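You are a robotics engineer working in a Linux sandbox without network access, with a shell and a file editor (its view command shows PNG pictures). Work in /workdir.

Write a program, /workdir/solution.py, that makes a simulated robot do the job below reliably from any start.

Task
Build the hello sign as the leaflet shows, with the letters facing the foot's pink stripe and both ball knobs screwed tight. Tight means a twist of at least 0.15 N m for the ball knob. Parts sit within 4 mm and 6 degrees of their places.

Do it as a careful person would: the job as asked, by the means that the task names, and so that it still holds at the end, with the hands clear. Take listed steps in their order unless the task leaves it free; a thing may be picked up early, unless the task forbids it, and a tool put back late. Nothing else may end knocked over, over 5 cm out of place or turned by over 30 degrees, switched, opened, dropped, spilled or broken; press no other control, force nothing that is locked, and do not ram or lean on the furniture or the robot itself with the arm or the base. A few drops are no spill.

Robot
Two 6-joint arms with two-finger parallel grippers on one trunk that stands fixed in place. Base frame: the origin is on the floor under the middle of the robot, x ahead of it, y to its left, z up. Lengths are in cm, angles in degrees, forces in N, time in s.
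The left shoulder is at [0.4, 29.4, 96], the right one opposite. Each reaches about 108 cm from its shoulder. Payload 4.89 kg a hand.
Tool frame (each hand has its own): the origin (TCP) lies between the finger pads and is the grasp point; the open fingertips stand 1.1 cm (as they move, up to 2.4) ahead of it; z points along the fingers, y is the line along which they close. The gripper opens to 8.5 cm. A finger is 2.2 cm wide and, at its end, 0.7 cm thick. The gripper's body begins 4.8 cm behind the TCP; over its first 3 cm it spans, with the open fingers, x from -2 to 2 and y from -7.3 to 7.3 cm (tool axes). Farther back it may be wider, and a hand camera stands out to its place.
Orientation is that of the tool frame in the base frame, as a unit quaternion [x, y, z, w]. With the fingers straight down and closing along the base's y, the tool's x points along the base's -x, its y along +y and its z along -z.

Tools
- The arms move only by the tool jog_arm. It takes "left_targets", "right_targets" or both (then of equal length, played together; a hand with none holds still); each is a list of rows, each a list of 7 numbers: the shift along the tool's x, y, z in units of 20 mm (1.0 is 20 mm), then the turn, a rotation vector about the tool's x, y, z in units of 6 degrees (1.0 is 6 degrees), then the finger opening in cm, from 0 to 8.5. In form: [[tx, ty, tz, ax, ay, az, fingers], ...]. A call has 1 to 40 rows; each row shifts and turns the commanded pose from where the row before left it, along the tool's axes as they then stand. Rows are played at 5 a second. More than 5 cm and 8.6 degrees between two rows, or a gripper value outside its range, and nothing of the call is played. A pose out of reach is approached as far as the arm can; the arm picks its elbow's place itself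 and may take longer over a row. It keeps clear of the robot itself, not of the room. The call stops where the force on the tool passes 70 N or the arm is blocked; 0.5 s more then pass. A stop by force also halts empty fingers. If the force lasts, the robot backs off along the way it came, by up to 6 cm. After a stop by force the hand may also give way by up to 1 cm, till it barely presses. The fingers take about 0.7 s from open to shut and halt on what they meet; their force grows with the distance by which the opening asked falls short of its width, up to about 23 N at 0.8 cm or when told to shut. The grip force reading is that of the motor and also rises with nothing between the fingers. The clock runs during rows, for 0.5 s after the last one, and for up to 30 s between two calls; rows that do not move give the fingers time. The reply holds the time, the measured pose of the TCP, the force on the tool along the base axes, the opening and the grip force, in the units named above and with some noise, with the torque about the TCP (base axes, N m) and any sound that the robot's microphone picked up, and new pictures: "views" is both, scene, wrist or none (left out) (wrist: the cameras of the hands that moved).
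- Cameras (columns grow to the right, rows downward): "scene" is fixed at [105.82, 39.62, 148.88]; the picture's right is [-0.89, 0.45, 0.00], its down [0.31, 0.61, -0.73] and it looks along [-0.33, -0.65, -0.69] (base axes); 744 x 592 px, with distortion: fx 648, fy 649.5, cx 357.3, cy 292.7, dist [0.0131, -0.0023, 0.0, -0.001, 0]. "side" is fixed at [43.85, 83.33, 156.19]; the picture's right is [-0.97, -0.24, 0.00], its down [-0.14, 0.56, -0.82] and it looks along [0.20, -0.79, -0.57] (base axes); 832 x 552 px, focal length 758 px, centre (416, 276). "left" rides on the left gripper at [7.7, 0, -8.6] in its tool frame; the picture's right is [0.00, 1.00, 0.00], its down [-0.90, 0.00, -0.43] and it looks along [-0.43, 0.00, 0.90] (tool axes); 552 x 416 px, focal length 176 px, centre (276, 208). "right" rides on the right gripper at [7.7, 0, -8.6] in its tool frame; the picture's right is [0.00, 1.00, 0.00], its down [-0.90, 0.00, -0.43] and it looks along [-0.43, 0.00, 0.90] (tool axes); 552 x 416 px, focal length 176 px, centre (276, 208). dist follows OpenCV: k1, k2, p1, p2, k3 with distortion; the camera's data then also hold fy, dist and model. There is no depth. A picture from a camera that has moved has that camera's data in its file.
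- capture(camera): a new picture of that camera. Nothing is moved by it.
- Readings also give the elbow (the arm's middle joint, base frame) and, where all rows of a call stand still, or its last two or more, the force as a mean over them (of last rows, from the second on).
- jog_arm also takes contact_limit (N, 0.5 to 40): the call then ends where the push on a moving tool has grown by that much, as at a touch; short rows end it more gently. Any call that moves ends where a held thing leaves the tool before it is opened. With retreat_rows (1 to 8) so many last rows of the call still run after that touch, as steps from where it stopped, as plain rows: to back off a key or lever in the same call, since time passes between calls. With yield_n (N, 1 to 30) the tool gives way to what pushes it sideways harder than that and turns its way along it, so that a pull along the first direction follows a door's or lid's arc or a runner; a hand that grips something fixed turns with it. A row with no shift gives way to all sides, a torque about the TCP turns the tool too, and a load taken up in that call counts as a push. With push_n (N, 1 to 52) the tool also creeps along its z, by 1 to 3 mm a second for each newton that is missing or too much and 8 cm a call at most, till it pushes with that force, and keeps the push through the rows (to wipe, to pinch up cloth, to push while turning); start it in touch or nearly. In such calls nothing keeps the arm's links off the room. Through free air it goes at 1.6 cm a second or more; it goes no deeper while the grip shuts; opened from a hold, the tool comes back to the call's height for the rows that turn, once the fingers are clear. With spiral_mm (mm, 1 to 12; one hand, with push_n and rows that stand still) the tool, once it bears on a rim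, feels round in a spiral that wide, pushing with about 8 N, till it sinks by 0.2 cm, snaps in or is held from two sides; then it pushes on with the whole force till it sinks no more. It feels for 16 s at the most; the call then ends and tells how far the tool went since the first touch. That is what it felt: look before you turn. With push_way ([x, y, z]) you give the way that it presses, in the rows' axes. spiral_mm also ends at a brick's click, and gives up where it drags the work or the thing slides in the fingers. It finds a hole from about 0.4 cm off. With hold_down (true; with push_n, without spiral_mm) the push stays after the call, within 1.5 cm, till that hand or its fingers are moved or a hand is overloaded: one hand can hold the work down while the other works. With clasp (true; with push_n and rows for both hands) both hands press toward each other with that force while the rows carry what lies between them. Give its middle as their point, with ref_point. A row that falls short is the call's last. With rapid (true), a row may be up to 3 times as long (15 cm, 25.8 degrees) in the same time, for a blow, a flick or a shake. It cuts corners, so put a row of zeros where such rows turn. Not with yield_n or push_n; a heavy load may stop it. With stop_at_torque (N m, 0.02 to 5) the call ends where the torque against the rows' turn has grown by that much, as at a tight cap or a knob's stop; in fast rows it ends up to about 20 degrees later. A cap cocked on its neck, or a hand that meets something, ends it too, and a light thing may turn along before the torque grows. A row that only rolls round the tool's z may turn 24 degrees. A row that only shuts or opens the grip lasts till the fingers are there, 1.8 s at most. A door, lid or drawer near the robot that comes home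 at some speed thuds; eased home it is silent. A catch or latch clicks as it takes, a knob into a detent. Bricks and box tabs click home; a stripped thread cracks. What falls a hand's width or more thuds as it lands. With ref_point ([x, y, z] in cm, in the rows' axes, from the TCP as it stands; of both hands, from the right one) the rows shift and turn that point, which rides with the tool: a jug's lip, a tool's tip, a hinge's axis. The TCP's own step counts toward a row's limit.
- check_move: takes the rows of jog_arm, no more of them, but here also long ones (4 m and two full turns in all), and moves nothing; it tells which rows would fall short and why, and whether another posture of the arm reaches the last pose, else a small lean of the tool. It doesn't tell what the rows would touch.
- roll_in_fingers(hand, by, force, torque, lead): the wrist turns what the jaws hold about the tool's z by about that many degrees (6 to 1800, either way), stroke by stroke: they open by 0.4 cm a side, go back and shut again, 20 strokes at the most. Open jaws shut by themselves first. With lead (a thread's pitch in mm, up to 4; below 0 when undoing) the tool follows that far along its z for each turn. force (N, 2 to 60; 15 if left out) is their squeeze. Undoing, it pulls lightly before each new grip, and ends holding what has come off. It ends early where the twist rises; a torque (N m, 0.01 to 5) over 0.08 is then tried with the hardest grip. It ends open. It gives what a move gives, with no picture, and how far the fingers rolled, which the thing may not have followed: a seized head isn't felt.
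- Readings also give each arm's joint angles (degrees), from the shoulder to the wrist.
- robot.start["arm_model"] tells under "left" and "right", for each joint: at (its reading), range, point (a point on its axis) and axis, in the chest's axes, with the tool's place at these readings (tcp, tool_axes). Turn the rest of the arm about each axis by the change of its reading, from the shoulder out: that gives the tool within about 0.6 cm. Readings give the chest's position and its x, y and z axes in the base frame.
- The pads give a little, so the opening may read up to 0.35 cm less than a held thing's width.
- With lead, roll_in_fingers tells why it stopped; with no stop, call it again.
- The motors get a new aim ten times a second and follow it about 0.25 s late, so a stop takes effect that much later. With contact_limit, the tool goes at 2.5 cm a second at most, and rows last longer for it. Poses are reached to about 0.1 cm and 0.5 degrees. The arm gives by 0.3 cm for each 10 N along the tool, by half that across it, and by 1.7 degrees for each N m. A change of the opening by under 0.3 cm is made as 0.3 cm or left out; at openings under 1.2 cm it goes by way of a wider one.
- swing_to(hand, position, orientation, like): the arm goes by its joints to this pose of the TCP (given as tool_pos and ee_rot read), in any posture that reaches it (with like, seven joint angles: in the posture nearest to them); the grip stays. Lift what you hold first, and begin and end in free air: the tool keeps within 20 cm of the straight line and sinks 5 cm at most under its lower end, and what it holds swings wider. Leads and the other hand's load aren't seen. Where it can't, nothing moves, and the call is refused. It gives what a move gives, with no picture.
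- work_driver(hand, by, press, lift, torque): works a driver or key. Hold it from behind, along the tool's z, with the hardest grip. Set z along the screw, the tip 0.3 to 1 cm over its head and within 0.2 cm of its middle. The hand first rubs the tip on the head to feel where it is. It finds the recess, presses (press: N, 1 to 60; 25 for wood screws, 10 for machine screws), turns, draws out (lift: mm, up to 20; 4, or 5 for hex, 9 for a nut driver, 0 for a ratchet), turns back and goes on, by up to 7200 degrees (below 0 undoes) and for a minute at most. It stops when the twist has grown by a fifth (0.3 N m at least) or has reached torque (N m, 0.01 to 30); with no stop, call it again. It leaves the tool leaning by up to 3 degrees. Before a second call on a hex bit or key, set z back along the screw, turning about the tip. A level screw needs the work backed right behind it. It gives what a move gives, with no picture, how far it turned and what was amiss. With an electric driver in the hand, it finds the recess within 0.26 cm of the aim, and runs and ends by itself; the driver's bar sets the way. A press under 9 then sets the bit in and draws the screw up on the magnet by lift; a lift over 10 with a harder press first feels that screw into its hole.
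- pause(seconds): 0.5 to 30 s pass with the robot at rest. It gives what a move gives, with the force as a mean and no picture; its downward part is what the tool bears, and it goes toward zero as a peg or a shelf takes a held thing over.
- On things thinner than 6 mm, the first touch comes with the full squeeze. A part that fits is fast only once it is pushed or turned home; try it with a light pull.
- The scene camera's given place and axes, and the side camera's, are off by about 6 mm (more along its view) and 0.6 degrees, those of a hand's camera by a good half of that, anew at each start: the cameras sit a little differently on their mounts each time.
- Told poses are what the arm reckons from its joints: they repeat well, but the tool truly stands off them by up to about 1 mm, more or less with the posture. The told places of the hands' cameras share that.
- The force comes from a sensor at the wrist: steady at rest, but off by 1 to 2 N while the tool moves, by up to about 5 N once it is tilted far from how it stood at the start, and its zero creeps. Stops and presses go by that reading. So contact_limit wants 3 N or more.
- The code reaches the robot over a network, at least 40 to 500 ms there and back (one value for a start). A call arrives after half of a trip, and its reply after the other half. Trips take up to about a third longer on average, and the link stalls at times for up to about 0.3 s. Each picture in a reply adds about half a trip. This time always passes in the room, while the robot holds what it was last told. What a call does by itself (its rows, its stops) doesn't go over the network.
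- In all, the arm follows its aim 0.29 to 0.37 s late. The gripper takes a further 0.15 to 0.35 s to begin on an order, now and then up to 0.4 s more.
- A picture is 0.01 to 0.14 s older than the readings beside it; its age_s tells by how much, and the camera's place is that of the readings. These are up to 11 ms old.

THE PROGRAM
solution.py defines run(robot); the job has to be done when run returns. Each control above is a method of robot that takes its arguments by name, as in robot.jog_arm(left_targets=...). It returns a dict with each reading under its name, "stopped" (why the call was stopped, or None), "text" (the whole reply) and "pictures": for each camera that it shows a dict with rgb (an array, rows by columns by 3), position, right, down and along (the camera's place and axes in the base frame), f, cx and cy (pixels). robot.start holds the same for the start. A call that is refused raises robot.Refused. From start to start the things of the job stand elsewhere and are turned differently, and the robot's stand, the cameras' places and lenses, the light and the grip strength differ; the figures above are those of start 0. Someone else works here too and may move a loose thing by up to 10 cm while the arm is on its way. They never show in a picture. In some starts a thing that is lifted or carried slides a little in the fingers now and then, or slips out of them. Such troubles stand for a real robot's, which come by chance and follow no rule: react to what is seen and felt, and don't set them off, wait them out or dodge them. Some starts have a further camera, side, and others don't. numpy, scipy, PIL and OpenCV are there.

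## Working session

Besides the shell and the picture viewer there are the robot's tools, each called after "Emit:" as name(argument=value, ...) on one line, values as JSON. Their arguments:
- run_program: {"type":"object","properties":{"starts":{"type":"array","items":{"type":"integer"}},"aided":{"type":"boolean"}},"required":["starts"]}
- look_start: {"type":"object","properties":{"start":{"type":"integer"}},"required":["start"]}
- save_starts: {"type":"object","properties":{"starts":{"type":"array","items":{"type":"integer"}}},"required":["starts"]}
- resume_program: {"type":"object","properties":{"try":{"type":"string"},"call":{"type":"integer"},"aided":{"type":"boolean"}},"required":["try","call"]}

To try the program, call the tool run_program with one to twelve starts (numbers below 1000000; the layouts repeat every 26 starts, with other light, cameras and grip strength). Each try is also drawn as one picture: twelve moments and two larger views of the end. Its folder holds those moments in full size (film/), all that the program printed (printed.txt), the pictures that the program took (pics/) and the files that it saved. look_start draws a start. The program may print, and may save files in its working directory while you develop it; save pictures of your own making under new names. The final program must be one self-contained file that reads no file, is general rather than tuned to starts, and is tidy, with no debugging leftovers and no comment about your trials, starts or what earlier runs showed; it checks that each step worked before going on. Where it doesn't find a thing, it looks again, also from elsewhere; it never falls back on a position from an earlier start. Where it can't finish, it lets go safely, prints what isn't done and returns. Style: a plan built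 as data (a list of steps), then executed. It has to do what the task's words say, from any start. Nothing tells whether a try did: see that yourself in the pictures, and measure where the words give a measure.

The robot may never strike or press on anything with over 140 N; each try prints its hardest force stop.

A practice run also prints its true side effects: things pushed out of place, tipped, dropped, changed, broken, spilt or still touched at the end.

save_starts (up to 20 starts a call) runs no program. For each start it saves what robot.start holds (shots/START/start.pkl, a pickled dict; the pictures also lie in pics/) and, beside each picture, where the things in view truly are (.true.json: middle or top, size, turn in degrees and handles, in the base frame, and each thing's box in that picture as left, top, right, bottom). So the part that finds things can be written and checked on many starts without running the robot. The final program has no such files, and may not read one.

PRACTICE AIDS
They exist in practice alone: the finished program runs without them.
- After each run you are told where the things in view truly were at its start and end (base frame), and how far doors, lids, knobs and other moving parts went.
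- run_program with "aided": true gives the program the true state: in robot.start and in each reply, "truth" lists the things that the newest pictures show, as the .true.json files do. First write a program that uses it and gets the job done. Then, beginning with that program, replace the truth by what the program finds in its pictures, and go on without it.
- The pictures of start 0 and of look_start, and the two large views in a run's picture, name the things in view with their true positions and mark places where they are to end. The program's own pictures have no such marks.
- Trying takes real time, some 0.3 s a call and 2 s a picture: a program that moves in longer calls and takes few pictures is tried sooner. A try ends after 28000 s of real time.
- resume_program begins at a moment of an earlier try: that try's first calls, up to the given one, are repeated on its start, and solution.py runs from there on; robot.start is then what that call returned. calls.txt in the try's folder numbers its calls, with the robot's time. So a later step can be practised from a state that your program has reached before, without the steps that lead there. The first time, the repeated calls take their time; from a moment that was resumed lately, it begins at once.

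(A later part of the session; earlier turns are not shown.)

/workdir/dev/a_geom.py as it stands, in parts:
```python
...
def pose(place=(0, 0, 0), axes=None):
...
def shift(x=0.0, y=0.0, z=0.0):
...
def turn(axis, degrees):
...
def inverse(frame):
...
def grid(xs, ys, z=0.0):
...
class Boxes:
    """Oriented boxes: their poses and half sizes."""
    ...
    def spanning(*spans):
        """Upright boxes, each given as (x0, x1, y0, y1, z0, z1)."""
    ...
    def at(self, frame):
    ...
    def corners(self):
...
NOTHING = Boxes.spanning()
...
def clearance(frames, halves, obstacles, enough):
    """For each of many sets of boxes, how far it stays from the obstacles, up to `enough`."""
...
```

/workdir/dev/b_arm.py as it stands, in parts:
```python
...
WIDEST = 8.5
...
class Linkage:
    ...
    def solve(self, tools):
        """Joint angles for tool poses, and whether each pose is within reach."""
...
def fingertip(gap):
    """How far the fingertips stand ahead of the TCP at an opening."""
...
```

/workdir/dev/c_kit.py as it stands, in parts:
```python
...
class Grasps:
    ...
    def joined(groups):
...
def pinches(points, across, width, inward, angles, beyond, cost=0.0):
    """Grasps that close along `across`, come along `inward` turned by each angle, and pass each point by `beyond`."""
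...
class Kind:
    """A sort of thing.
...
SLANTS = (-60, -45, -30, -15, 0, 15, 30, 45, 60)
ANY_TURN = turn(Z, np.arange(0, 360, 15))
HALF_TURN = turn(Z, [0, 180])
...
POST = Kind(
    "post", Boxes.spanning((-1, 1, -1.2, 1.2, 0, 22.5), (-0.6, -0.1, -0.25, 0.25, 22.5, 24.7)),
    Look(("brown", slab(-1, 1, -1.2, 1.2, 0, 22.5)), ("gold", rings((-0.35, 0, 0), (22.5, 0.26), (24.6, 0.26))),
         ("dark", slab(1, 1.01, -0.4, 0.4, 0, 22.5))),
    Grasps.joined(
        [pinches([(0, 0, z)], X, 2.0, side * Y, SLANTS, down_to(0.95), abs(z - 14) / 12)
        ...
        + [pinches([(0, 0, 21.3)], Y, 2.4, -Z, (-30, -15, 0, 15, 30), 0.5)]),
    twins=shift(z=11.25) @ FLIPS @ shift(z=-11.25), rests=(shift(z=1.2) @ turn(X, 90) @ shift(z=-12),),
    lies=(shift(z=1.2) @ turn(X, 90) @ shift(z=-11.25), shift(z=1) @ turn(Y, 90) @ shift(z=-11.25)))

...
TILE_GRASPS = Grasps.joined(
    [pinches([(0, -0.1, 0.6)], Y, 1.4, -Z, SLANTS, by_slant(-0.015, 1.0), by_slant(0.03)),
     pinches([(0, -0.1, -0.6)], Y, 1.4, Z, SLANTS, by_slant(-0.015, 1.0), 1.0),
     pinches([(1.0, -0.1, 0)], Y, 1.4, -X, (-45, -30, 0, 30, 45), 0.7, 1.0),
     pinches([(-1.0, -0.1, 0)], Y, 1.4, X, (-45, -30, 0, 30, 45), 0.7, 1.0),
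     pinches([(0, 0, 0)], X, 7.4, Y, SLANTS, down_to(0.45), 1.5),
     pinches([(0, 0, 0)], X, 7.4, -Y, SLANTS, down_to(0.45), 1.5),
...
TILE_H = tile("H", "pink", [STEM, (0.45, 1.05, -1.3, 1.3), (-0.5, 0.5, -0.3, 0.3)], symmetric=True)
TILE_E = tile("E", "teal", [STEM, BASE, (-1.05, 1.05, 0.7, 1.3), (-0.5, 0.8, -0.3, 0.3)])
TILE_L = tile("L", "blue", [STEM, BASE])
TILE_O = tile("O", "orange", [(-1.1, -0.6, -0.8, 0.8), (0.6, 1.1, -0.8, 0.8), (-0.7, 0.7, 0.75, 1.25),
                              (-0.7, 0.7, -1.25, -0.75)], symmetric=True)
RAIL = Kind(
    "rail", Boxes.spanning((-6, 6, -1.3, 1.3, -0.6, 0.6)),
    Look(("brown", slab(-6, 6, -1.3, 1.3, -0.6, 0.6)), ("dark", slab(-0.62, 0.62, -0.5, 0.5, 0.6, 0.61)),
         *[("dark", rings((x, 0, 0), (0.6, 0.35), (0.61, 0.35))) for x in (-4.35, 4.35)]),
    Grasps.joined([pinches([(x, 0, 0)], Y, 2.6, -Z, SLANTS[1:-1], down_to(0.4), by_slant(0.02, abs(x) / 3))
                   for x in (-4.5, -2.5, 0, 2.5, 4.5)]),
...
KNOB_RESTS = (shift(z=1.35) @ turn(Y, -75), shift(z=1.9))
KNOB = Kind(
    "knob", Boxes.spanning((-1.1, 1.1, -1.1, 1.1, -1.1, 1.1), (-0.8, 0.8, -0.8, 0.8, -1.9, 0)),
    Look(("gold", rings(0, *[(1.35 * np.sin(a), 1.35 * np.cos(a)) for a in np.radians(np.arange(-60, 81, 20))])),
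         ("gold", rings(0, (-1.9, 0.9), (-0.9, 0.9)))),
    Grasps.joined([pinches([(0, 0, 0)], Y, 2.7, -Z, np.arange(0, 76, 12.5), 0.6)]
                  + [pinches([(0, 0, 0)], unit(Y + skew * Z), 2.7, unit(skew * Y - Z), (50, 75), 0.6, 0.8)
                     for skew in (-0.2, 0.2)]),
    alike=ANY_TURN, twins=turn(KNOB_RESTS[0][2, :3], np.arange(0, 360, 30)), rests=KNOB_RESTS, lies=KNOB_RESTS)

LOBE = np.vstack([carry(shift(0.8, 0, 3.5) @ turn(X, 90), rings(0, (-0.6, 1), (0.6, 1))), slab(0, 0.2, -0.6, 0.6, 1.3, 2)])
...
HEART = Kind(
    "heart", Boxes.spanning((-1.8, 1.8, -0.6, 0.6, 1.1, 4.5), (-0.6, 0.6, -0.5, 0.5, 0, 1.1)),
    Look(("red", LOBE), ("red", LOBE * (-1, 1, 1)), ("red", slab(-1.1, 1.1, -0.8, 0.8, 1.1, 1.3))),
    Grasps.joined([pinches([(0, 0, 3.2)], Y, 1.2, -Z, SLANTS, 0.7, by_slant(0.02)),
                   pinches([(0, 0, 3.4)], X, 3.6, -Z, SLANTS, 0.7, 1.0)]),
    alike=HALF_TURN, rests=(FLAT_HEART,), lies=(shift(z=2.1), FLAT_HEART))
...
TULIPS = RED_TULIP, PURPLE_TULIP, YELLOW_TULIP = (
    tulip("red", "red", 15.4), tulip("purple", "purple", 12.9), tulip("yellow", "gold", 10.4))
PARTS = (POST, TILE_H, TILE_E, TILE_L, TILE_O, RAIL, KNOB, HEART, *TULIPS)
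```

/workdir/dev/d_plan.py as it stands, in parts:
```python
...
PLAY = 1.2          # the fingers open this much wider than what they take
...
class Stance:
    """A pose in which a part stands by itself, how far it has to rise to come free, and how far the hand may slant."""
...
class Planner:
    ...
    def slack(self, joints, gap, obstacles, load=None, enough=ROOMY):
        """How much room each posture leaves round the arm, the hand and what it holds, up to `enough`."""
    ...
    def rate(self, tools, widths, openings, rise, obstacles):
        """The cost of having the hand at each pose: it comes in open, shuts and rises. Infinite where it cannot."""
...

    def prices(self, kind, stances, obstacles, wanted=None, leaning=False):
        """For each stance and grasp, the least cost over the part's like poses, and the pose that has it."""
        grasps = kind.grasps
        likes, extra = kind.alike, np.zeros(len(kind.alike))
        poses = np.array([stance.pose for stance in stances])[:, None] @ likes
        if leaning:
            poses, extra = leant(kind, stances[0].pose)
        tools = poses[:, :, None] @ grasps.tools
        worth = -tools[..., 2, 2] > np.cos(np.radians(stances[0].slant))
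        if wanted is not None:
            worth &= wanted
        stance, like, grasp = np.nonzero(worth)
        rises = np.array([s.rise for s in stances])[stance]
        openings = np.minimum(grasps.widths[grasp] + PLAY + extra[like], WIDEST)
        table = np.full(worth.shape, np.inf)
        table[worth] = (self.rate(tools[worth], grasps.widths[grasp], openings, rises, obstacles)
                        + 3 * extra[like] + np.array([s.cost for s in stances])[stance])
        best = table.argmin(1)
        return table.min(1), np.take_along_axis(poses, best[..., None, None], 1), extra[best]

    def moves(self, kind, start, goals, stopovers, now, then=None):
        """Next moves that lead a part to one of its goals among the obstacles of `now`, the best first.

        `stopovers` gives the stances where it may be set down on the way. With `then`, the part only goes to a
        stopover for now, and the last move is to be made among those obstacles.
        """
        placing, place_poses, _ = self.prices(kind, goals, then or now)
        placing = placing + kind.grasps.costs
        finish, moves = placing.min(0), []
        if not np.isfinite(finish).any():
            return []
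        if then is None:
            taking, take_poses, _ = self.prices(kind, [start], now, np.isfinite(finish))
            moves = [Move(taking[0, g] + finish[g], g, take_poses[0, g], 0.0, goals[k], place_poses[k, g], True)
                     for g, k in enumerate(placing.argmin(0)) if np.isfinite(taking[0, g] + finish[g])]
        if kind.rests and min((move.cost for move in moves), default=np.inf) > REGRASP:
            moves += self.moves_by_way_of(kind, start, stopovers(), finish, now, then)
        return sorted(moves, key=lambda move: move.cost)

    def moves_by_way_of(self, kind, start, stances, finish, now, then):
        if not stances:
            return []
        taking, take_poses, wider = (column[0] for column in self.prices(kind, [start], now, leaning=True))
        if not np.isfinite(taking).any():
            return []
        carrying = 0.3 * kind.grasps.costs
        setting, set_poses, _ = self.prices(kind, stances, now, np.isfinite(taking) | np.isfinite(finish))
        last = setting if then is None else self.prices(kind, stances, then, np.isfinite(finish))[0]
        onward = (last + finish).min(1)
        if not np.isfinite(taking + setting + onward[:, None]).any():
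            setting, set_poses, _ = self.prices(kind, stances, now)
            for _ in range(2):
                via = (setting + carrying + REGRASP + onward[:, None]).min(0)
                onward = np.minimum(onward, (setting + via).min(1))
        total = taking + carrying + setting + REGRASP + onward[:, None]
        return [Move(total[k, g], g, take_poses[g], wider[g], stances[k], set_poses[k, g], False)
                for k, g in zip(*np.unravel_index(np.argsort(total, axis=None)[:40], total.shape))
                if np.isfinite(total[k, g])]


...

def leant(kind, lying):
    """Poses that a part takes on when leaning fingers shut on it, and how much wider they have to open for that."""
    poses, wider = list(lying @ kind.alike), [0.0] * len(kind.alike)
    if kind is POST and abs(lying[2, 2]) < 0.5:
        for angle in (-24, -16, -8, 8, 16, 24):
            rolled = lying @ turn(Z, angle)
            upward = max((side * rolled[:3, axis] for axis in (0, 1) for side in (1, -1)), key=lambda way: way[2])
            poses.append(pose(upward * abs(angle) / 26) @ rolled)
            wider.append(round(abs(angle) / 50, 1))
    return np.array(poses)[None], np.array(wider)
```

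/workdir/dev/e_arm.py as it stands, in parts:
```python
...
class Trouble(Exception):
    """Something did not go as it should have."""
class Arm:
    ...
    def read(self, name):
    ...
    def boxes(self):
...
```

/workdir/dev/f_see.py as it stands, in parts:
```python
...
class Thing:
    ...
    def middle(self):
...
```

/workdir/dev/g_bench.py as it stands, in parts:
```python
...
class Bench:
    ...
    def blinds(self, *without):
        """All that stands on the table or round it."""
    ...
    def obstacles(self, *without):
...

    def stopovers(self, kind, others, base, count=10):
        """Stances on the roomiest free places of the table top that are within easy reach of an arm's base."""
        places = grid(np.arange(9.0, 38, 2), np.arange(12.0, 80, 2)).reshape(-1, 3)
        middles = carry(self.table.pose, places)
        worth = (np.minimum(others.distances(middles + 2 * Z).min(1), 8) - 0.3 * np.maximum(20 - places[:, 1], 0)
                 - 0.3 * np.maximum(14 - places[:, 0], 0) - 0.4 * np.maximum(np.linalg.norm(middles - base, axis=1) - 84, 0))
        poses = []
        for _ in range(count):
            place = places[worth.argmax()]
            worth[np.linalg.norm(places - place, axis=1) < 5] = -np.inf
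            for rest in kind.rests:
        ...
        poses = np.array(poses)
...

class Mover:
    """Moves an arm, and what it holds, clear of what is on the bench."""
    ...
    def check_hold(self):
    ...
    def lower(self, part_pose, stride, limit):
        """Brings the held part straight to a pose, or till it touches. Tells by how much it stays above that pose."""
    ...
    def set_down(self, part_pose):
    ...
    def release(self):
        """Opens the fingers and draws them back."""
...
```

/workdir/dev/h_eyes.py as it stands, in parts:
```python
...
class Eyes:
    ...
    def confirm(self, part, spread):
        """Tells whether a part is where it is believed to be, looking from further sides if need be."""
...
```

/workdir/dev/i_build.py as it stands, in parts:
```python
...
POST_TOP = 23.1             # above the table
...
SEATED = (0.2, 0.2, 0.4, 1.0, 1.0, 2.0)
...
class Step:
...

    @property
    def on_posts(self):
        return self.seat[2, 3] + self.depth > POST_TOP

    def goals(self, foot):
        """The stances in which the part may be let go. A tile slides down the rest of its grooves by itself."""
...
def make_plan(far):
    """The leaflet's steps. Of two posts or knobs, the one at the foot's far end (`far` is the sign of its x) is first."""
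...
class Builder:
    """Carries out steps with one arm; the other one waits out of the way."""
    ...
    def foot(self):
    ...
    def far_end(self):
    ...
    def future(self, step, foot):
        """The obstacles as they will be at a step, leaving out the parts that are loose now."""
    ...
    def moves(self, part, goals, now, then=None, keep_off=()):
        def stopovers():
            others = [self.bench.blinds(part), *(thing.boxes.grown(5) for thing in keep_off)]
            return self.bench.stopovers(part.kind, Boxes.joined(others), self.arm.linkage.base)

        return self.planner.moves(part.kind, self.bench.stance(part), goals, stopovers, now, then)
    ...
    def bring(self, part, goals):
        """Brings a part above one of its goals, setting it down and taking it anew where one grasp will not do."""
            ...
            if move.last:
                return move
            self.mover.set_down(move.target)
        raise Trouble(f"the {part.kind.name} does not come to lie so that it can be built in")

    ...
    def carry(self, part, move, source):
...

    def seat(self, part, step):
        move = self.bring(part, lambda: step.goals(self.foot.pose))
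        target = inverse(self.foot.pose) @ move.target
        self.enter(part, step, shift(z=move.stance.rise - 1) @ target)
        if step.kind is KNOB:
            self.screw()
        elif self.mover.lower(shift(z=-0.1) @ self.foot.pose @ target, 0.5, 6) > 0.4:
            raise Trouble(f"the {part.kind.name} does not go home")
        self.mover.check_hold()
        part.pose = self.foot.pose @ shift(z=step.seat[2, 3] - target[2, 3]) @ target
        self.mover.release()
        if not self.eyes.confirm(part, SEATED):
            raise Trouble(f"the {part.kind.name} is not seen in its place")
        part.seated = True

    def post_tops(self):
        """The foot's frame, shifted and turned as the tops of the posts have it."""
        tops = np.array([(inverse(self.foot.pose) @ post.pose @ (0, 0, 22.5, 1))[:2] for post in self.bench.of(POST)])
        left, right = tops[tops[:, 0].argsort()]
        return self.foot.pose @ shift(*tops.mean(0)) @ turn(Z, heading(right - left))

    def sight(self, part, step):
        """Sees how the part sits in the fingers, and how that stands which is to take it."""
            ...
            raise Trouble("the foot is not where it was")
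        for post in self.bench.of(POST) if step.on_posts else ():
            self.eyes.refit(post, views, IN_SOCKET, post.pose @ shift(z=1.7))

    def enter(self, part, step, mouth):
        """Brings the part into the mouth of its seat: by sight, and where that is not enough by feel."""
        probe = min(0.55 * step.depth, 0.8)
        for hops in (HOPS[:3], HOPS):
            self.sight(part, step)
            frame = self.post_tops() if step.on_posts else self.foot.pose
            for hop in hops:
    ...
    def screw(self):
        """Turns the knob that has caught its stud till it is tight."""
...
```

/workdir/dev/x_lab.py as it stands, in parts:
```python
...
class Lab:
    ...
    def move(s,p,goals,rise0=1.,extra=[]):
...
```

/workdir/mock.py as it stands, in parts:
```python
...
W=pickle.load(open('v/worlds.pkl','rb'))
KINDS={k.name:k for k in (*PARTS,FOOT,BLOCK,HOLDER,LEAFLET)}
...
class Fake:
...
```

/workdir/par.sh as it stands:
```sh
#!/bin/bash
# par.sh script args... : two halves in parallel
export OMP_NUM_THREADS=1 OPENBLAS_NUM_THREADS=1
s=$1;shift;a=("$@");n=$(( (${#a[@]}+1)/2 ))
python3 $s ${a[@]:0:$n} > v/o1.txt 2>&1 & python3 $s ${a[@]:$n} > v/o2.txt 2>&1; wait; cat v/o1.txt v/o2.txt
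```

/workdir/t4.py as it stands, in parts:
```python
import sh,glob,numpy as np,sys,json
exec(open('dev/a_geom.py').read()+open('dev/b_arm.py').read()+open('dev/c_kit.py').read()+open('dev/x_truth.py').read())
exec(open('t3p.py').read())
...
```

View /workdir/v/plans.png

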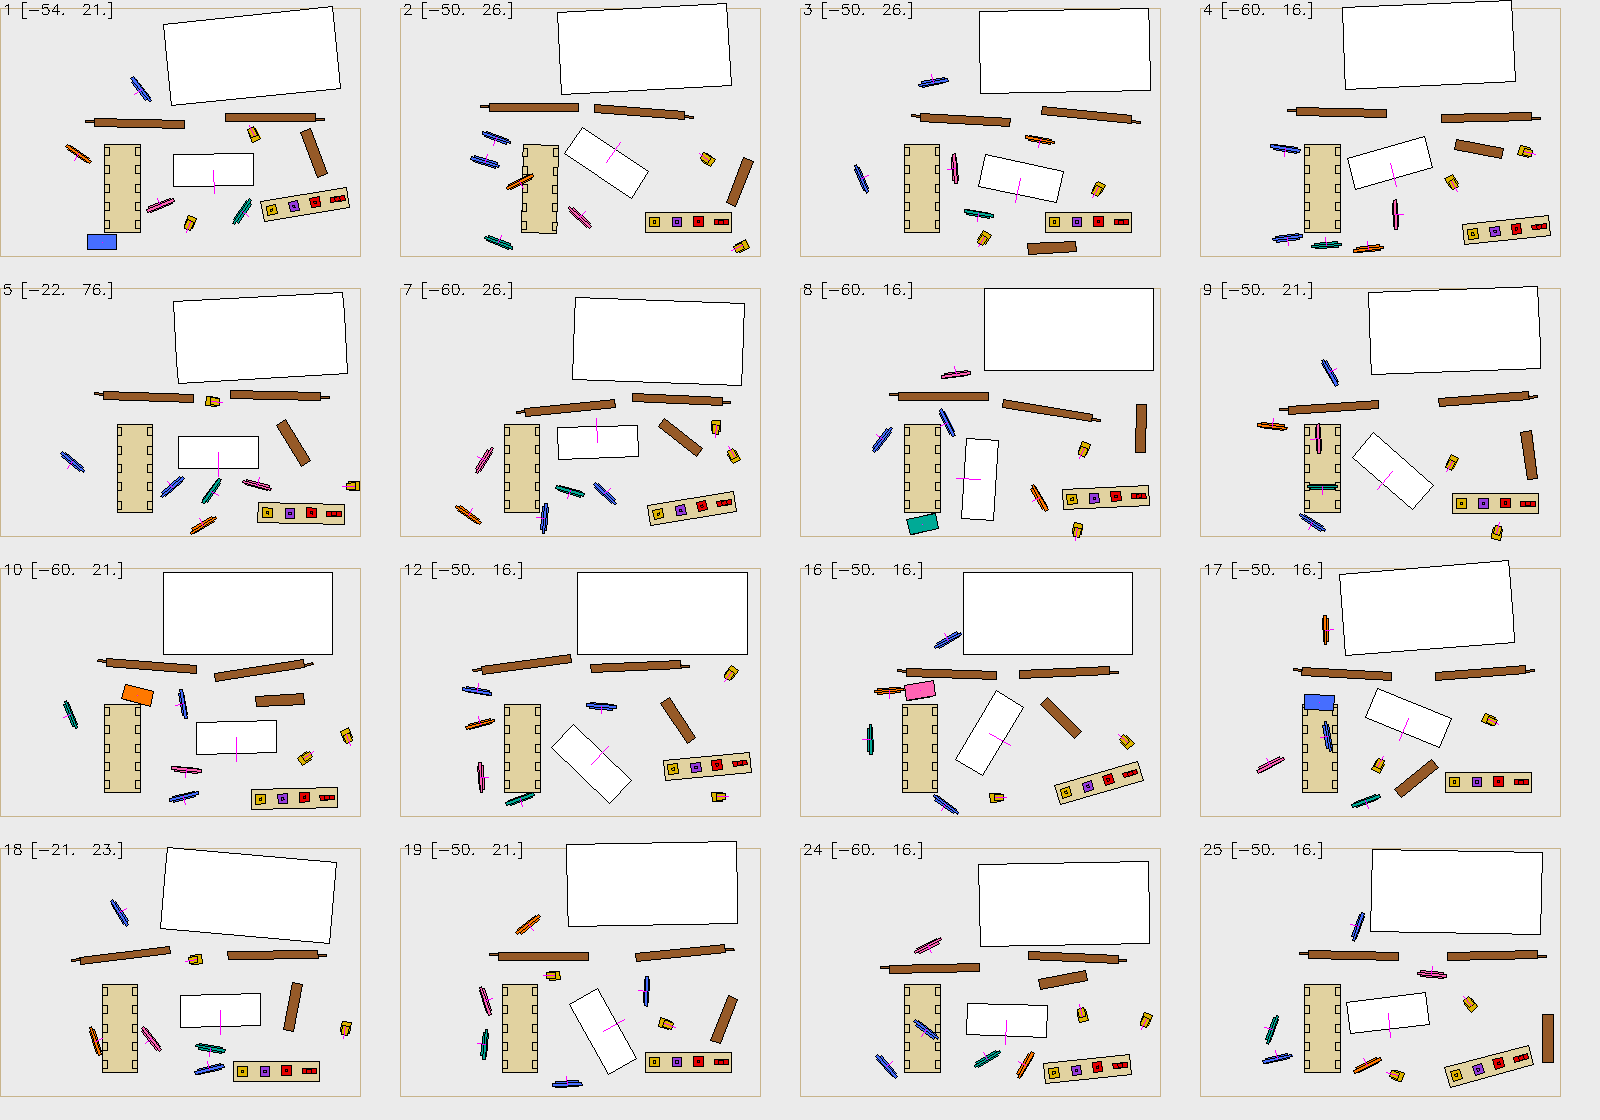

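```bash
cd /workdir
python3 - <<'EOF'
import re
p='dev/d_plan.py';s=open(p).read()
a=s.index('    def prices(');b=s.index('    def moves(')
s=s[:a]+'''    def prices(self, kind, stances, obstacles, wanted=True, askew=False):
        """For each stance and grasp: the least cost, the part's pose with it, and how much wider the fingers open."""
        grasps = kind.grasps
        poses = np.array([stance.pose for stance in stances])[:, None, None] @ kind.alike[:, None]
        wider = np.zeros((len(kind.alike), len(grasps.widths)))
        if askew:
            poses, wider = yielding(kind, poses[0], obstacles)
        tools = poses @ grasps.tools
        worth = wanted & (-tools[..., 2, 2] > np.cos(np.radians(stances[0].slant))) & (grasps.widths + wider < WIDEST - 0.8)
        stance, like, grasp = np.nonzero(worth)
        rises, costs = np.array([(s.rise, s.cost) for s in stances])[stance].T
        widths, extra = grasps.widths[grasp], wider[like, grasp]
        table = np.full(worth.shape, np.inf)
        table[worth] = (self.rate(tools[worth], widths, np.minimum(widths + PLAY + extra, WIDEST), rises, obstacles)
                        + costs + 4 * np.sqrt(extra))
        best = table.argmin(1)
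        chosen = np.take_along_axis(tools, best[:, None, :, None, None], 1)[:, 0]
        return table.min(1), chosen @ inverse(grasps.tools), np.take_along_axis(wider, best, 0)

'''+s[b:]
s=s.replace('leaning=True','askew=True')
a=s.index('def leant(')
s=s[:a]+'''def yielding(kind, likes, obstacles):
    """The poses that a part takes on when fingers shut on it askew, and how much wider they open for that.

    Both are given for each way and each grasp. A lying post rolls between the fingers, and flat sides turn to the pads.
    """
    widths = kind.grasps.widths
    poses, wider = [np.broadcast_to(like, kind.grasps.tools.shape) for like in likes], [0 * widths] * len(likes)
    for like in likes if kind is RAIL or kind.grasps is TILE_GRASPS else ():
        tools = like @ kind.grasps.tools
        pivots = (tools @ shift(z=fingertip(widths) - 0.6))[:, :3, 3]
        for angle in (-50, -40, -30, -15, 15, 30, 40, 50):
            poses.append(pose(pivots) @ turn(Z, angle) @ pose(-pivots) @ like)
            room = clearance((shift(z=0.3) @ poses[-1])[:, None] @ kind.boxes.frames, kind.boxes.halves, obstacles, 1)
            span = (widths + 2.2 * np.sin(np.radians(abs(angle)))) / np.cos(np.radians(angle))
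            wider.append(np.where((room > 0.25) & (np.abs(tools[:, 2, 1]) < 0.1), (span - widths).round(1), WIDEST))
    for angle in (-24, -16, -8, 8, 16, 24) if kind is POST else ():
        rolled = likes[0, 0] @ turn(Z, angle)
        upward = max((side * rolled[:3, axis] for axis in (0, 1) for side in (1, -1)), key=lambda way: way[2])
        poses.append(np.broadcast_to(pose(upward * abs(angle) / 26) @ rolled, poses[0].shape))
        wider.append(0 * widths + round(abs(angle) / 50, 1))
    return np.array(poses)[None], np.array(wider)
'''
open(p,'w').write(s)

p='dev/c_kit.py';s=open(p).read()
s=s.replace('''                     for skew in (-0.2, 0.2)]),''','''                     for skew in (-0.2, 0.2)]
                  + [pinches([(0, 0, -0.25)], turn(X, skew)[:3, 1], 3.2, X, (0, -15, 15, -30, 30, -45, 45), 0.6, 8.0)
                     for skew in (-35, -60, 35, 60, 90)]),''')
open(p,'w').write(s)

p='dev/g_bench.py';s=open(p).read()
a=s.index('    def stopovers(');b=s.index('class Mover')
s=s[:a]+'''    def stopovers(self, kind, others, base, count=8):
        """For each way in which a part can rest, stances on the roomiest places within easy reach of an arm's base."""
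        places = grid(np.arange(6.0, 38, 2), np.arange(12.0, 80, 2)).reshape(-1, 3)
        beyond = np.linalg.norm(carry(self.table.pose, places) - base, axis=1) - 84
        liking = -0.2 * np.maximum(22 - places[:, 1], 0) - 0.3 * np.maximum(12 - places[:, 0], 0) - 0.2 * np.maximum(beyond, 0)
        stances = []
        for rest in kind.rests:
            round_and_upright = len(kind.alike) > 2 and rest[2, 2] > 0.9
            for angle in range(0, 1 if round_and_upright else 360, 30):
                poses = pose(places) @ turn(Z, angle) @ rest
                on_table = carry(poses, kind.boxes.corners())[..., 0].min(1) > 4
                room = clearance((self.table.pose @ poses)[:, None] @ kind.boxes.frames, kind.boxes.halves, others, 6)
                worth = np.where(on_table & (room > 1.2), room + liking, -np.inf)
                for _ in range(3 * count if round_and_upright else count):
                    n = worth.argmax()
                    if np.isfinite(worth[n]):
                        stances.append(Stance(self.table.pose @ poses[n], cost=0.15 * (6 - worth[n])))
                        worth[np.linalg.norm(places - places[n], axis=1) < 7] = -np.inf
        return stances


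'''+s[b:]
open(p,'w').write(s)
EOF
timeout 570 ./par.sh mock.py {0..25} | cut -c1-300
```

```text
trouble: the hand cannot get at the purple tulip
0 36s calls 283 rows 1972 pics 67 L^ post~ post post~ post O L L E~ E H rail knob~ knob knob~ knob red^ SystemExit()
trouble: the hand cannot get at the letter L
1 11s calls 21 rows 290 pics 9  SystemExit()
trouble: the hand cannot get at the knob
2 4s calls 19 rows 213 pics 9  SystemExit()
trouble: the hand cannot get at the post
3 29s calls 31 rows 299 pics 10 L^ SystemExit()
trouble: the hand cannot get at the foot
4 7s calls 24 rows 288 pics 9  SystemExit()
trouble: the hand cannot get at the knob
5 7s calls 19 rows 241 pics 9  SystemExit()
trouble: the hand cannot get at the post
6 21s calls 45 rows 369 pics 11 O^ L^ SystemExit()
trouble: the hand cannot get at the foot
7 2s calls 22 rows 266 pics 9  SystemExit()
trouble: the hand cannot get at the foot
8 2s calls 22 rows 257 pics 9  SystemExit()
9 39s calls 389 rows 2617 pics 90 L^ post~ post post~ post O~ O L L E H~ H rail~ rail knob~ knob knob~ knob red^ heart yellow red purple 
trouble: the hand cannot get at the knob
10 4s calls 24 rows 268 pics 9  SystemExit()
trouble: the hand cannot get at the post
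11 24s calls 34 rows 387 pics 10 knob^ SystemExit()
trouble: the hand cannot get at the knob
12 4s calls 22 rows 200 pics 9  SystemExit()
trouble: the hand cannot get at the post
13 19s calls 24 rows 293 pics 9  SystemExit()
trouble: the hand cannot get at the foot
14 2s calls 21 rows 259 pics 9  SystemExit()
trouble: the hand cannot get at the post
15 23s calls 33 rows 308 pics 10 L^ SystemExit()
trouble: the hand cannot get at the knob
16 7s calls 21 rows 195 pics 9  SystemExit()
trouble: the hand cannot get at the letter O
17 12s calls 21 rows 194 pics 9  SystemExit()
trouble: the hand cannot get at the knob
18 5s calls 20 rows 289 pics 9  SystemExit()
19 35s calls 362 rows 2529 pics 83 knob^ O^ post~ post post~ post O L L E H rail~ rail knob knob~ knob red^ heart yellow red purple 
trouble: the hand cannot get at the post
20 23s calls 34 rows 375 pics 10 L^ SystemExit()
21 36s calls 328 rows 2375 pics 77 knob^ knob^ post post~ post O L L E H rail knob knob~ knob red^ heart yellow red purple 
22 54s calls 361 rows 2435 pics 84 knob^ post post~ post O L L E H rail~ rail knob~ knob knob~ knob~ knob red^ heart yellow red purple 
trouble: the hand cannot get at the post
23 15s calls 32 rows 281 pics 10 E^ SystemExit()
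trouble: the hand cannot get at the knob
24 4s calls 20 rows 259 pics 9  SystemExit()
trouble: the hand cannot get at the rail
25 9s calls 19 rows 190 pics 9  SystemExit()
```

```bash
cd /workdir && sed -i 's/ & (grasps.widths + wider < WIDEST - 0.8)/ \& (grasps.widths + wider <= 8)/' dev/d_plan.py && cat > t24.py <<'EOF'
__name__='x'
exec(open('mock.py').read())
def setup(i):
    global find_table
    r=Fake(i);r.i=i;find_table=lambda v:Thing(TABLE,W[i][0])
    b=Builder(r);b.bench.things=[Thing(KINDS[n],P,True) for n,P in W[i][1]];b.bench.unknown=NOTHING;b.steps=make_plan(b.far_end());return b
def why(b,p,st=None,askew=True):
    st=st or b.bench.stance(p);B=b.bench;n=lambda o:int(np.isfinite(b.planner.prices(p.kind,[st],o,askew=askew)[0]).sum())
    far=Boxes.spanning((900,901,0,1,0,1));tb=B.table.boxes;room=Boxes.joined([tb,ROOM.at(B.table.pose)])
    fixed=Boxes.joined([room,*[t.boxes for t in B.things if t.kind not in PARTS and t is not p]])
    print('  ',p.kind.name,(inverse(B.table.pose)@st.pose)[:3,3],'free',n(far),'table',n(tb),'room',n(room),'fixed',n(fixed),'all',n(B.obstacles(p)),'| each',{t.kind.name:n(Boxes.joined([room,t.boxes])) for t in B.things if t is not p and n(Boxes.joined([room,t.boxes]))<n(room)*.7})
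if sys.argv[1:]:
  for a in sys.argv[1:]:
    i,k=a.split(':');b=setup(int(i));print(i)
    for p in b.bench.things:
        if k in p.kind.name:why(b,p)
EOF
./par.sh t24.py 2:knob 5:knob 10:knob 12:knob 16:knob 18:knob 24:knob 25:rail 1:L 17:O 3:post
```

```text
2
   knob [2.51 4.36 1.27] free 32 table 14 room 0 fixed 0 all 0 | each {}
   knob [23.95 12.78  1.37] free 30 table 17 room 4 fixed 4 all 4 | each {}
5
   knob [33.69 37.15  1.37] free 30 table 17 room 17 fixed 16 all 16 | each {}
   knob [12.45  1.41  1.37] free 24 table 8 room 0 fixed 0 all 0 | each {}
10
   knob [20.34  3.4   1.37] free 24 table 10 room 0 fixed 0 all 0 | each {}
   knob [14.35 13.91  1.37] free 30 table 17 room 15 fixed 13 all 4 | each {'red tulip': 7, 'yellow tulip': 10, 'purple tulip': 6}
12
   knob [35.91  7.15  1.37] free 18 table 6 room 0 fixed 0 all 0 | each {}
   knob [ 4.79 10.66  1.37] free 26 table 16 room 10 fixed 6 all 0 | each {'purple tulip': 0, 'tulip block': 6}
16
   knob [ 4.59 41.16  1.27] free 30 table 14 room 14 fixed 14 all 14 | each {}
   knob [18.32  8.22  1.37] free 30 table 18 room 0 fixed 0 all 0 | each {}
18
   knob [17.21  3.55  1.37] free 32 table 17 room 0 fixed 0 all 0 | each {}
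   knob [34.1  40.82  1.37] free 32 table 17 room 17 fixed 17 all 17 | each {}
24
   knob [19.24  3.39  1.37] free 18 table 7 room 0 fixed 0 all 0 | each {}
   knob [19.95 19.34  1.37] free 32 table 17 room 10 fixed 10 all 7 | each {}
25
   rail [14.3  3.   0.6] free 70 table 70 room 4 fixed 0 all 0 | each {'heart': 0, 'tulip block': 0, 'red tulip': 2, 'purple tulip': 2}
1
   letter L [ 3.5 64.5  0.6] free 25 table 23 room 23 fixed 17 all 17 | each {}
   letter L [41.66 54.72  1.9 ] free 10 table 7 room 7 fixed 0 all 0 | each {'leaflet': 0}
17
   letter O [46.5 58.7  1.9] free 8 table 4 room 4 fixed 0 all 0 | each {'leaflet': 0}
3
   post [33.45 37.47  1.2 ] free 83 table 55 room 55 fixed 55 all 55 | each {}
   post [36.39 29.48  1.2 ] free 102 table 66 room 34 fixed 33 all 33 | each {}
```

```bash
cd /workdir && python3 - <<'EOF'
p='dev/c_kit.py';s=open(p).read()
s=s.replace('''                  + [pinches([(0, 0, -0.25)], turn(X, skew)[:3, 1], 3.2, X, (0, -15, 15, -30, 30, -45, 45), 0.6, 8.0)
                     for skew in (-35, -60, 35, 60, 90)]),''','''                  + [pinches([-0.3 * across], across, 3.3, side * X, SLANTS[1:-1], 0.6, 8.0)
                     for across in turn(X, [35, 60, 90])[:, :3, 1] for side in (1, -1)]),''')
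s=s.replace('"knob", Boxes.spanning((-1.1, 1.1, -1.1, 1.1, -1.1, 1.1), (-0.8, 0.8, -0.8, 0.8, -1.9, 0)),','"knob", Boxes.spanning((-1, 1, -1, 1, -1, 1), (-0.7, 0.7, -0.7, 0.7, -1.9, 0)),')
open(p,'w').write(s)
EOF
./par.sh t24.py 2:knob 5:knob 10:knob 12:knob 16:knob 18:knob 24:knob | grep -v 'all 1[0-9]'
cat > t25.py <<'EOF'
import sys;A=sys.argv[1:];sys.argv=sys.argv[:1]
exec(open('t24.py').read())
rng=np.random.default_rng(0)
for a in A:
    i,k=a.split(':');b=setup(int(i));B=b.bench
    p=max([t for t in B.things if k in t.kind.name],key=lambda t:t.middle[0]);N=20000
    fixed=Boxes.joined([B.table.boxes,ROOM.at(B.table.pose),*[t.boxes for t in B.things if t.kind not in PARTS]])
    sl=rng.uniform(-70,70,N);sk=rng.uniform(-60,60,N);x=rng.uniform(-2.5,2.5,N);z=rng.uniform(0,1.2,N);ln=rng.uniform(-15,15,N);side=rng.integers(0,2,N)*180
    T=p.pose@shift(x,0,z)@turn(Z,sk)@turn(X,ln)@turn(Y,sl)@turn(X,180)@turn(Z,side)@shift(z=-1.7)
    for h,L in(('R',b.arm.linkage),('L',b.other_arm.linkage)):
        q,ok=L.solve(T);r=np.full(N,-9.)
        if ok.any():r[ok]=Planner(L).slack(q[ok],3.5,fixed,enough=2)
        print(a,h,'reach',ok.sum(),'free',(r>0).sum())
        for n in np.argsort(-r)[:4]:
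            if r[n]>-2:print('   room %.2f slant %.0f skew %.0f lean %.0f x %.1f z %.1f'%(r[n],sl[n],sk[n],ln[n],x[n],z[n]),q[n].round())
EOF
./par.sh t25.py 1:L 17:O
```

```text
2
   knob [2.51 4.36 1.27] free 106 table 38 room 1 fixed 1 all 0 | each {'red tulip': 0}
   knob [23.95 12.78  1.37] free 100 table 49 room 22 fixed 22 all 22 | each {}
5
   knob [33.69 37.15  1.37] free 102 table 48 room 48 fixed 46 all 46 | each {}
   knob [12.45  1.41  1.37] free 98 table 36 room 0 fixed 0 all 0 | each {}
10
   knob [20.34  3.4   1.37] free 98 table 39 room 0 fixed 0 all 0 | each {}
12
   knob [35.91  7.15  1.37] free 92 table 34 room 2 fixed 2 all 2 | each {}
   knob [ 4.79 10.66  1.37] free 100 table 44 room 14 fixed 10 all 2 | each {'purple tulip': 2}
16
   knob [ 4.59 41.16  1.27] free 104 table 38 room 38 fixed 38 all 38 | each {}
   knob [18.32  8.22  1.37] free 104 table 46 room 4 fixed 4 all 4 | each {}
18
   knob [17.21  3.55  1.37] free 106 table 46 room 5 fixed 5 all 4 | each {}
   knob [34.1  40.82  1.37] free 105 table 49 room 49 fixed 48 all 48 | each {}
24
   knob [19.24  3.39  1.37] free 92 table 37 room 2 fixed 2 all 2 | each {}
   knob [19.95 19.34  1.37] free 89 table 49 room 38 fixed 38 all 34 | each {}
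1:L R reach 4387 free 1384
   room 1.77 slant 36 skew -41 lean -1 x -1.1 z 1.2 [ 14.  80.  26. 141. 100.  15.]
   room 1.73 slant 25 skew -31 lean 4 x 0.5 z 1.2 [ 13.  82.  17. 124.  96.   4.]
   room 1.72 slant 35 skew -51 lean -3 x 1.1 z 1.2 [  15.   77.   32.  141.  104. -155.]
   room 1.71 slant 24 skew -58 lean -2 x 2.1 z 1.0 [ 14.  81.  17. 120. 102.  32.]
1:L L reach 22 free 1
   room 0.88 slant 52 skew -55 lean 5 x 2.0 z 1.1 [  22.   92.   11.  156.   91. -173.]
   room -0.28 slant 53 skew -54 lean 7 x 2.0 z 0.1 [  22.   94.   11.  159.   91. -171.]
   room -0.40 slant 52 skew -55 lean 8 x 1.9 z 0.1 [  21.   93.   11.  157.   89. -171.]
   room -0.83 slant 54 skew -54 lean 5 x 1.9 z 1.1 [ 22.  93.  12. 159.  93.   8.]
17:O R reach 2241 free 53
   room 1.18 slant -40 skew -23 lean 11 x -2.3 z 1.1 [  22.   84.   21.  141.  110. -139.]
   room 1.14 slant -49 skew -13 lean -4 x -2.1 z 0.9 [ 24.  88.  16. 147. 119.  23.]
   room 1.09 slant -49 skew -9 lean -7 x -2.2 z 1.1 [  23.   86.   21.  150.  117. -163.]
   room 1.09 slant -45 skew -21 lean 4 x -2.2 z 0.7 [ 23.  88.  15. 141. 116.  36.]
17:O L reach 2278 free 446
   room 1.64 slant -35 skew -43 lean 1 x -0.9 z 1.1 [ 12.  81.  23. 136.  75. -25.]
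   room 1.63 slant -36 skew -43 lean 3 x -0.5 z 1.1 [ 13.  82.  22. 138.  75. -27.]
   room 1.62 slant -31 skew -43 lean 6 x -1.8 z 1.2 [ 14.  80.  23. 133.  81. -27.]
   room 1.60 slant -28 skew -32 lean 3 x -2.5 z 1.1 [ 15.  81.  21. 130.  86. 165.]
```

```bash
cd /workdir && python3 - <<'EOF'
p='dev/c_kit.py';s=open(p).read()
s=s.replace("3.3, side * X, SLANTS[1:-1], 0.6, 8.0)","3.3, side * X, (-56, -45, -30, 0, 30, 45, 56), 0.5, 8.0)")
s=s.replace('''     pinches([(0, 0, 0)], X, 7.4, Y, SLANTS''','''     pinches([(2.3, -0.1, 1.0)], Y, 1.4, -Z, (38, 48), 0.8, 2.5),
     pinches([(-2.3, -0.1, 1.0)], Y, 1.4, -Z, (-38, -48), 0.8, 2.5),
     pinches([(0, 0, 0)], X, 7.4, Y, SLANTS''')
s=s.replace('''PARTS = (POST, TILE_H, TILE_E, TILE_L, TILE_O, RAIL, KNOB, HEART, *TULIPS)''','''TILES = (TILE_H, TILE_E, TILE_L, TILE_O)
PARTS = (POST, *TILES, RAIL, KNOB, HEART, *TULIPS)''')
open(p,'w').write(s)
p='dev/d_plan.py';s=open(p).read()
s=s.replace("if kind is RAIL or kind.grasps is TILE_GRASPS else ()","if kind in (RAIL, *TILES) else ()")
open(p,'w').write(s)
EOF
./par.sh t24.py 2:knob 10:knob 12:knob 24:knob 1:L 17:O | grep -v 'all [1-9][0-9]'
cat > t26.py <<'EOF'
import sys;A=sys.argv[1:];sys.argv=sys.argv[:1]
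exec(open('t24.py').read())
for i in map(int,A):
    b=setup(i);B=b.bench;F=b.foot.pose;P=b.planner;G=POST.grasps
    for s in b.steps[:2]:
        now=b.future(s,F);pl=P.prices(POST,s.goals(F),now)[0][0]
        print(i,s.title,'place',sorted({(G.widths[g],tuple(G.tools[g][:3,2].round(1))) for g in np.flatnonzero(np.isfinite(pl))}).__len__())
        for p in B.of(POST):
            st=B.stopovers(POST,B.blinds(p),b.arm.linkage.base);tk=P.prices(POST,[B.stance(p)],now,askew=True)[0][0]
            se=P.prices(POST,st,now)[0]
            print('    groove',(inverse(B.table.pose)@p.pose)[:3,0],'stud',(inverse(B.table.pose)@p.pose)[:3,2],'stops',len(st),'direct',np.isfinite(tk+pl).sum(),'to stop',np.isfinite(tk+se).any(1).sum(),'from stop',np.isfinite(se+pl).any(1).sum(),'both',(np.isfinite(tk+se).any(1)&np.isfinite(se+pl).any(1)).sum())
EOF
./par.sh t26.py 3 6 13 20
```

```text
2
   knob [2.51 4.36 1.27] free 106 table 62 room 3 fixed 3 all 0 | each {'red tulip': 0}
10
   knob [20.34  3.4   1.37] free 97 table 56 room 0 fixed 0 all 0 | each {}
12
   knob [35.91  7.15  1.37] free 88 table 50 room 2 fixed 2 all 2 | each {}
   knob [ 4.79 10.66  1.37] free 100 table 64 room 17 fixed 12 all 4 | each {'purple tulip': 4}
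24
   knob [19.24  3.39  1.37] free 88 table 53 room 2 fixed 2 all 2 | each {}
1
17
   letter O [46.5 58.7  1.9] free 12 table 9 room 9 fixed 4 all 4 | each {'leaflet': 4}
3 far post place 10
    groove [-1.    0.05  0.  ] stud [0.05 1.   0.  ] stops 39 direct 0 to stop 38 from stop 0 both 0
    groove [ 0.99 -0.1   0.  ] stud [-0.1  -0.99  0.  ] stops 34 direct 0 to stop 29 from stop 0 both 0
3 near post place 9
    groove [-1.    0.05  0.  ] stud [0.05 1.   0.  ] stops 39 direct 0 to stop 29 from stop 16 both 14
    groove [ 0.99 -0.1   0.  ] stud [-0.1  -0.99  0.  ] stops 34 direct 0 to stop 29 from stop 19 both 16
6 far post place 11
    groove [-1.    0.03  0.  ] stud [0.03 1.   0.  ] stops 50 direct 0 to stop 46 from stop 0 both 0
    groove [0.99 0.1  0.  ] stud [ 0.1  -0.99  0.  ] stops 33 direct 0 to stop 33 from stop 0 both 0
6 near post place 8
    groove [-1.    0.03  0.  ] stud [0.03 1.   0.  ] stops 50 direct 2 to stop 29 from stop 19 both 17
    groove [0.99 0.1  0.  ] stud [ 0.1  -0.99  0.  ] stops 33 direct 2 to stop 33 from stop 20 both 20
13 far post place 8
    groove [-1.   -0.09  0.  ] stud [-0.09  1.    0.  ] stops 34 direct 5 to stop 31 from stop 17 both 17
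    groove [ 1.   -0.09  0.  ] stud [-0.09 -1.    0.  ] stops 35 direct 0 to stop 28 from stop 17 both 15
13 near post place 9
    groove [-1.   -0.09  0.  ] stud [-0.09  1.    0.  ] stops 34 direct 0 to stop 28 from stop 0 both 0
    groove [ 1.   -0.09  0.  ] stud [-0.09 -1.    0.  ] stops 35 direct 0 to stop 23 from stop 0 both 0
20 far post place 10
    groove [-1.    0.05  0.  ] stud [0.05 1.   0.  ] stops 49 direct 0 to stop 36 from stop 0 both 0
    groove [ 1.   -0.05  0.  ] stud [-0.05 -1.    0.  ] stops 39 direct 0 to stop 32 from stop 0 both 0
20 near post place 7
    groove [-1.    0.05  0.  ] stud [0.05 1.   0.  ] stops 49 direct 0 to stop 13 from stop 18 both 11
    groove [ 1.   -0.05  0.  ] stud [-0.05 -1.    0.  ] stops 39 direct 0 to stop 30 from stop 13 both 8
```

```bash
cd /workdir && python3 - <<'EOF'
p='dev/c_kit.py';s=open(p).read()
a=s.index("                  + [pinches([-0.3 * across]");b=s.index("    alike=ANY_TURN, twins=turn(KNOB")
s=s[:a]+'''                  + [pinches([-0.3 * np.sign(across[2]) * across], across, 3.3, -KNOB_UP, (-57, -47, -35, 0, 35, 47, 57), 0.5, 8.0)
                     for across in turn(KNOB_UP, [30, 54, 78, 102, 126, 150])[:, :3, 1]]),
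'''+s[b:]
s=s.replace("KNOB = Kind(","KNOB_UP = KNOB_RESTS[0][2, :3]\nKNOB = Kind(").replace("turn(KNOB_RESTS[0][2, :3], np","turn(KNOB_UP, np")
s=s.replace('''rests=(shift(z=1.2) @ turn(X, 90) @ shift(z=-12),),
    lies=(shift(z=1.2) @ turn(X, 90) @ shift(z=-11.25), shift(z=1) @ turn(Y, 90) @ shift(z=-11.25)))''','''
    rests=tuple(shift(z=1.2) @ turn(X, angle) @ shift(z=-12) for angle in (90, -90)),
    lies=(shift(z=1.2) @ turn(X, 90) @ shift(z=-11.25), shift(z=1) @ turn(Y, 90) @ shift(z=-11.25)))''').replace("shift(z=-11.25), \n","shift(z=-11.25),\n")
open(p,'w').write(s)

p='dev/i_build.py';s=open(p).read()
s=s.replace('''    @property
    def on_posts(self):
        return self.seat[2, 3] + self.depth > POST_TOP

''','')
s=s.replace('''            return self.bench.stopovers(part.kind, Boxes.joined(others), self.arm.linkage.base)
''','''            stances = self.bench.stopovers(part.kind, Boxes.joined(others), self.arm.linkage.base)
            sockets = [step for step in self.steps if step.kind is part.kind is POST and then is None]
            return stances + [Stance(self.foot.pose @ step.seat @ half, step.depth + 1, 1.0)
                              for step in sockets for half in HALF_TURN]
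''')
s=s.replace('''                return move
            self.mover.set_down(move.target)
''','''                return move
            self.put(part, move)
''')
a=s.index("    def seat(self");b=s.index("    def post_tops")
s=s[:a]+'''    def seat(self, part, step):
        self.put(part, self.bring(part, lambda: step.goals(self.foot.pose)))
        part.pose = shift(z=(self.foot.pose @ step.seat - part.pose)[2, 3]) @ part.pose
        if not self.eyes.confirm(part, SEATED):
            raise Trouble(f"the {part.kind.name} is not seen in its place")
        part.seated = True

    def put(self, part, move):
        """Lets the held part down, onto the table or into a seat, and lets go of it."""
        depth, target = move.stance.rise - 1, inverse(self.foot.pose) @ move.target
        if not depth:
            return self.mover.set_down(move.target)
        self.enter(part, shift(z=depth) @ target, min(0.55 * depth, 0.8))
        if part.kind is KNOB:
            self.screw()
        elif self.mover.lower(shift(z=-0.1) @ self.foot.pose @ target, 0.5, 6) > 0.4:
            raise Trouble(f"the {part.kind.name} does not go home")
        self.mover.check_hold()
        part.pose = self.foot.pose @ target
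        self.mover.release()

'''+s[b:]
s=s.replace("def sight(self, part, step):","def sight(self, part, on_posts):").replace("if step.on_posts else ():","if on_posts else ():")
s=s.replace("def enter(self, part, step, mouth):","def enter(self, part, mouth, probe):").replace("        probe = min(0.55 * step.depth, 0.8)\n","        on_posts = mouth[2, 3] > POST_TOP\n").replace("self.sight(part, step)","self.sight(part, on_posts)").replace("if step.on_posts else self.foot","if on_posts else self.foot")
open(p,'w').write(s)
EOF
timeout 579 ./par.sh mock.py {0..25} | cut -c1-300
```

```text
trouble: the hand cannot get at the purple tulip
0 37s calls 290 rows 1964 pics 67 post~ post L^ post~ post O L L E~ E H rail knob~ knob knob~ knob red^ SystemExit()
1 34s calls 395 rows 2798 pics 91 L^ post~ post post~ post O L L~ L E H rail~ rail knob~ knob knob~ knob red^ purple^ heart yellow red purple 
trouble: the hand cannot get at the knob
2 4s calls 19 rows 213 pics 9  SystemExit()
3 29s calls 351 rows 2457 pics 84 post~ post post~ post O L L~ L E H rail knob~ knob knob~ knob red^ heart yellow red purple 
4 36s calls 397 rows 2733 pics 92 foot post~ post~ post post~ post O L L~ L E H rail knob~ knob knob~ knob red^ purple^ heart yellow red purple 
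trouble: the hand cannot get at the knob
5 6s calls 19 rows 241 pics 9  SystemExit()
6 35s calls 407 rows 2690 pics 94 L^ post~ post post~ post O~ O L L E~ E H rail~ rail knob~ knob knob~ knob red^ heart yellow red purple 
trouble: the hand cannot get at the knob
7 4s calls 34 rows 334 pics 12 foot SystemExit()
8 37s calls 461 rows 3059 pics 105 foot L^ post post~ post~ post~ post O L L~ L E~ E yellow^ purple^ H~ H red^ rail~ rail knob~ knob knob~ knob heart yellow red purple 
9 35s calls 389 rows 2681 pics 93 post~ post post~ post O~ O L L~ L E H~ H rail~ rail knob~ knob knob~ knob red^ heart yellow red purple 
trouble: the hand cannot get at the knob
10 3s calls 24 rows 268 pics 9  SystemExit()
11 24s calls 336 rows 2477 pics 80 knob^ post~ post post~ post O L L E H rail knob knob~ knob red^ heart yellow red purple 
trouble: the hand cannot get at the knob
12 3s calls 22 rows 200 pics 9  SystemExit()
trouble: the hand cannot get at the letter H
13 11s calls 24 rows 293 pics 9  SystemExit()
trouble: the hand cannot get at the post
14 23s calls 91 rows 680 pics 21 foot L^ H^ post~ post SystemExit()
15 30s calls 373 rows 2499 pics 88 L^ post~ post post~ post O L L E H~ H rail knob~ knob knob~ knob red^ heart yellow red purple 
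trouble: the hand cannot get at the knob
16 6s calls 21 rows 195 pics 9  SystemExit()
trouble: the hand cannot get at the letter L
17 12s calls 33 rows 254 pics 10 O^ SystemExit()
trouble: the hand cannot get at the knob
18 4s calls 20 rows 289 pics 9  SystemExit()
19 33s calls 364 rows 2489 pics 84 knob^ post~ post post~ post O~ O L L E H rail~ rail knob knob~ knob red^ heart yellow red purple 
20 32s calls 392 rows 2865 pics 91 L^ post~ post~ post post~ post O L L E H~ H rail knob~ knob knob~ knob red^ purple^ heart yellow red purple 
21 33s calls 330 rows 2402 pics 79 knob^ knob^ post post~ post O L L E H rail knob knob~ knob red^ heart yellow red purple 
22 47s calls 362 rows 2481 pics 86 knob^ post post~ post O L L E H rail~ rail knob~ knob knob~ knob~ knob red^ heart yellow red purple 
23 29s calls 381 rows 2518 pics 90 E^ post~ post post~ post O L L~ L E H rail knob~ knob red^ purple^ knob~ knob heart yellow red purple 
trouble: the hand cannot get at the knob
24 4s calls 20 rows 259 pics 9  SystemExit()
trouble: the hand cannot get at the rail
25 9s calls 19 rows 190 pics 9  SystemExit()
```

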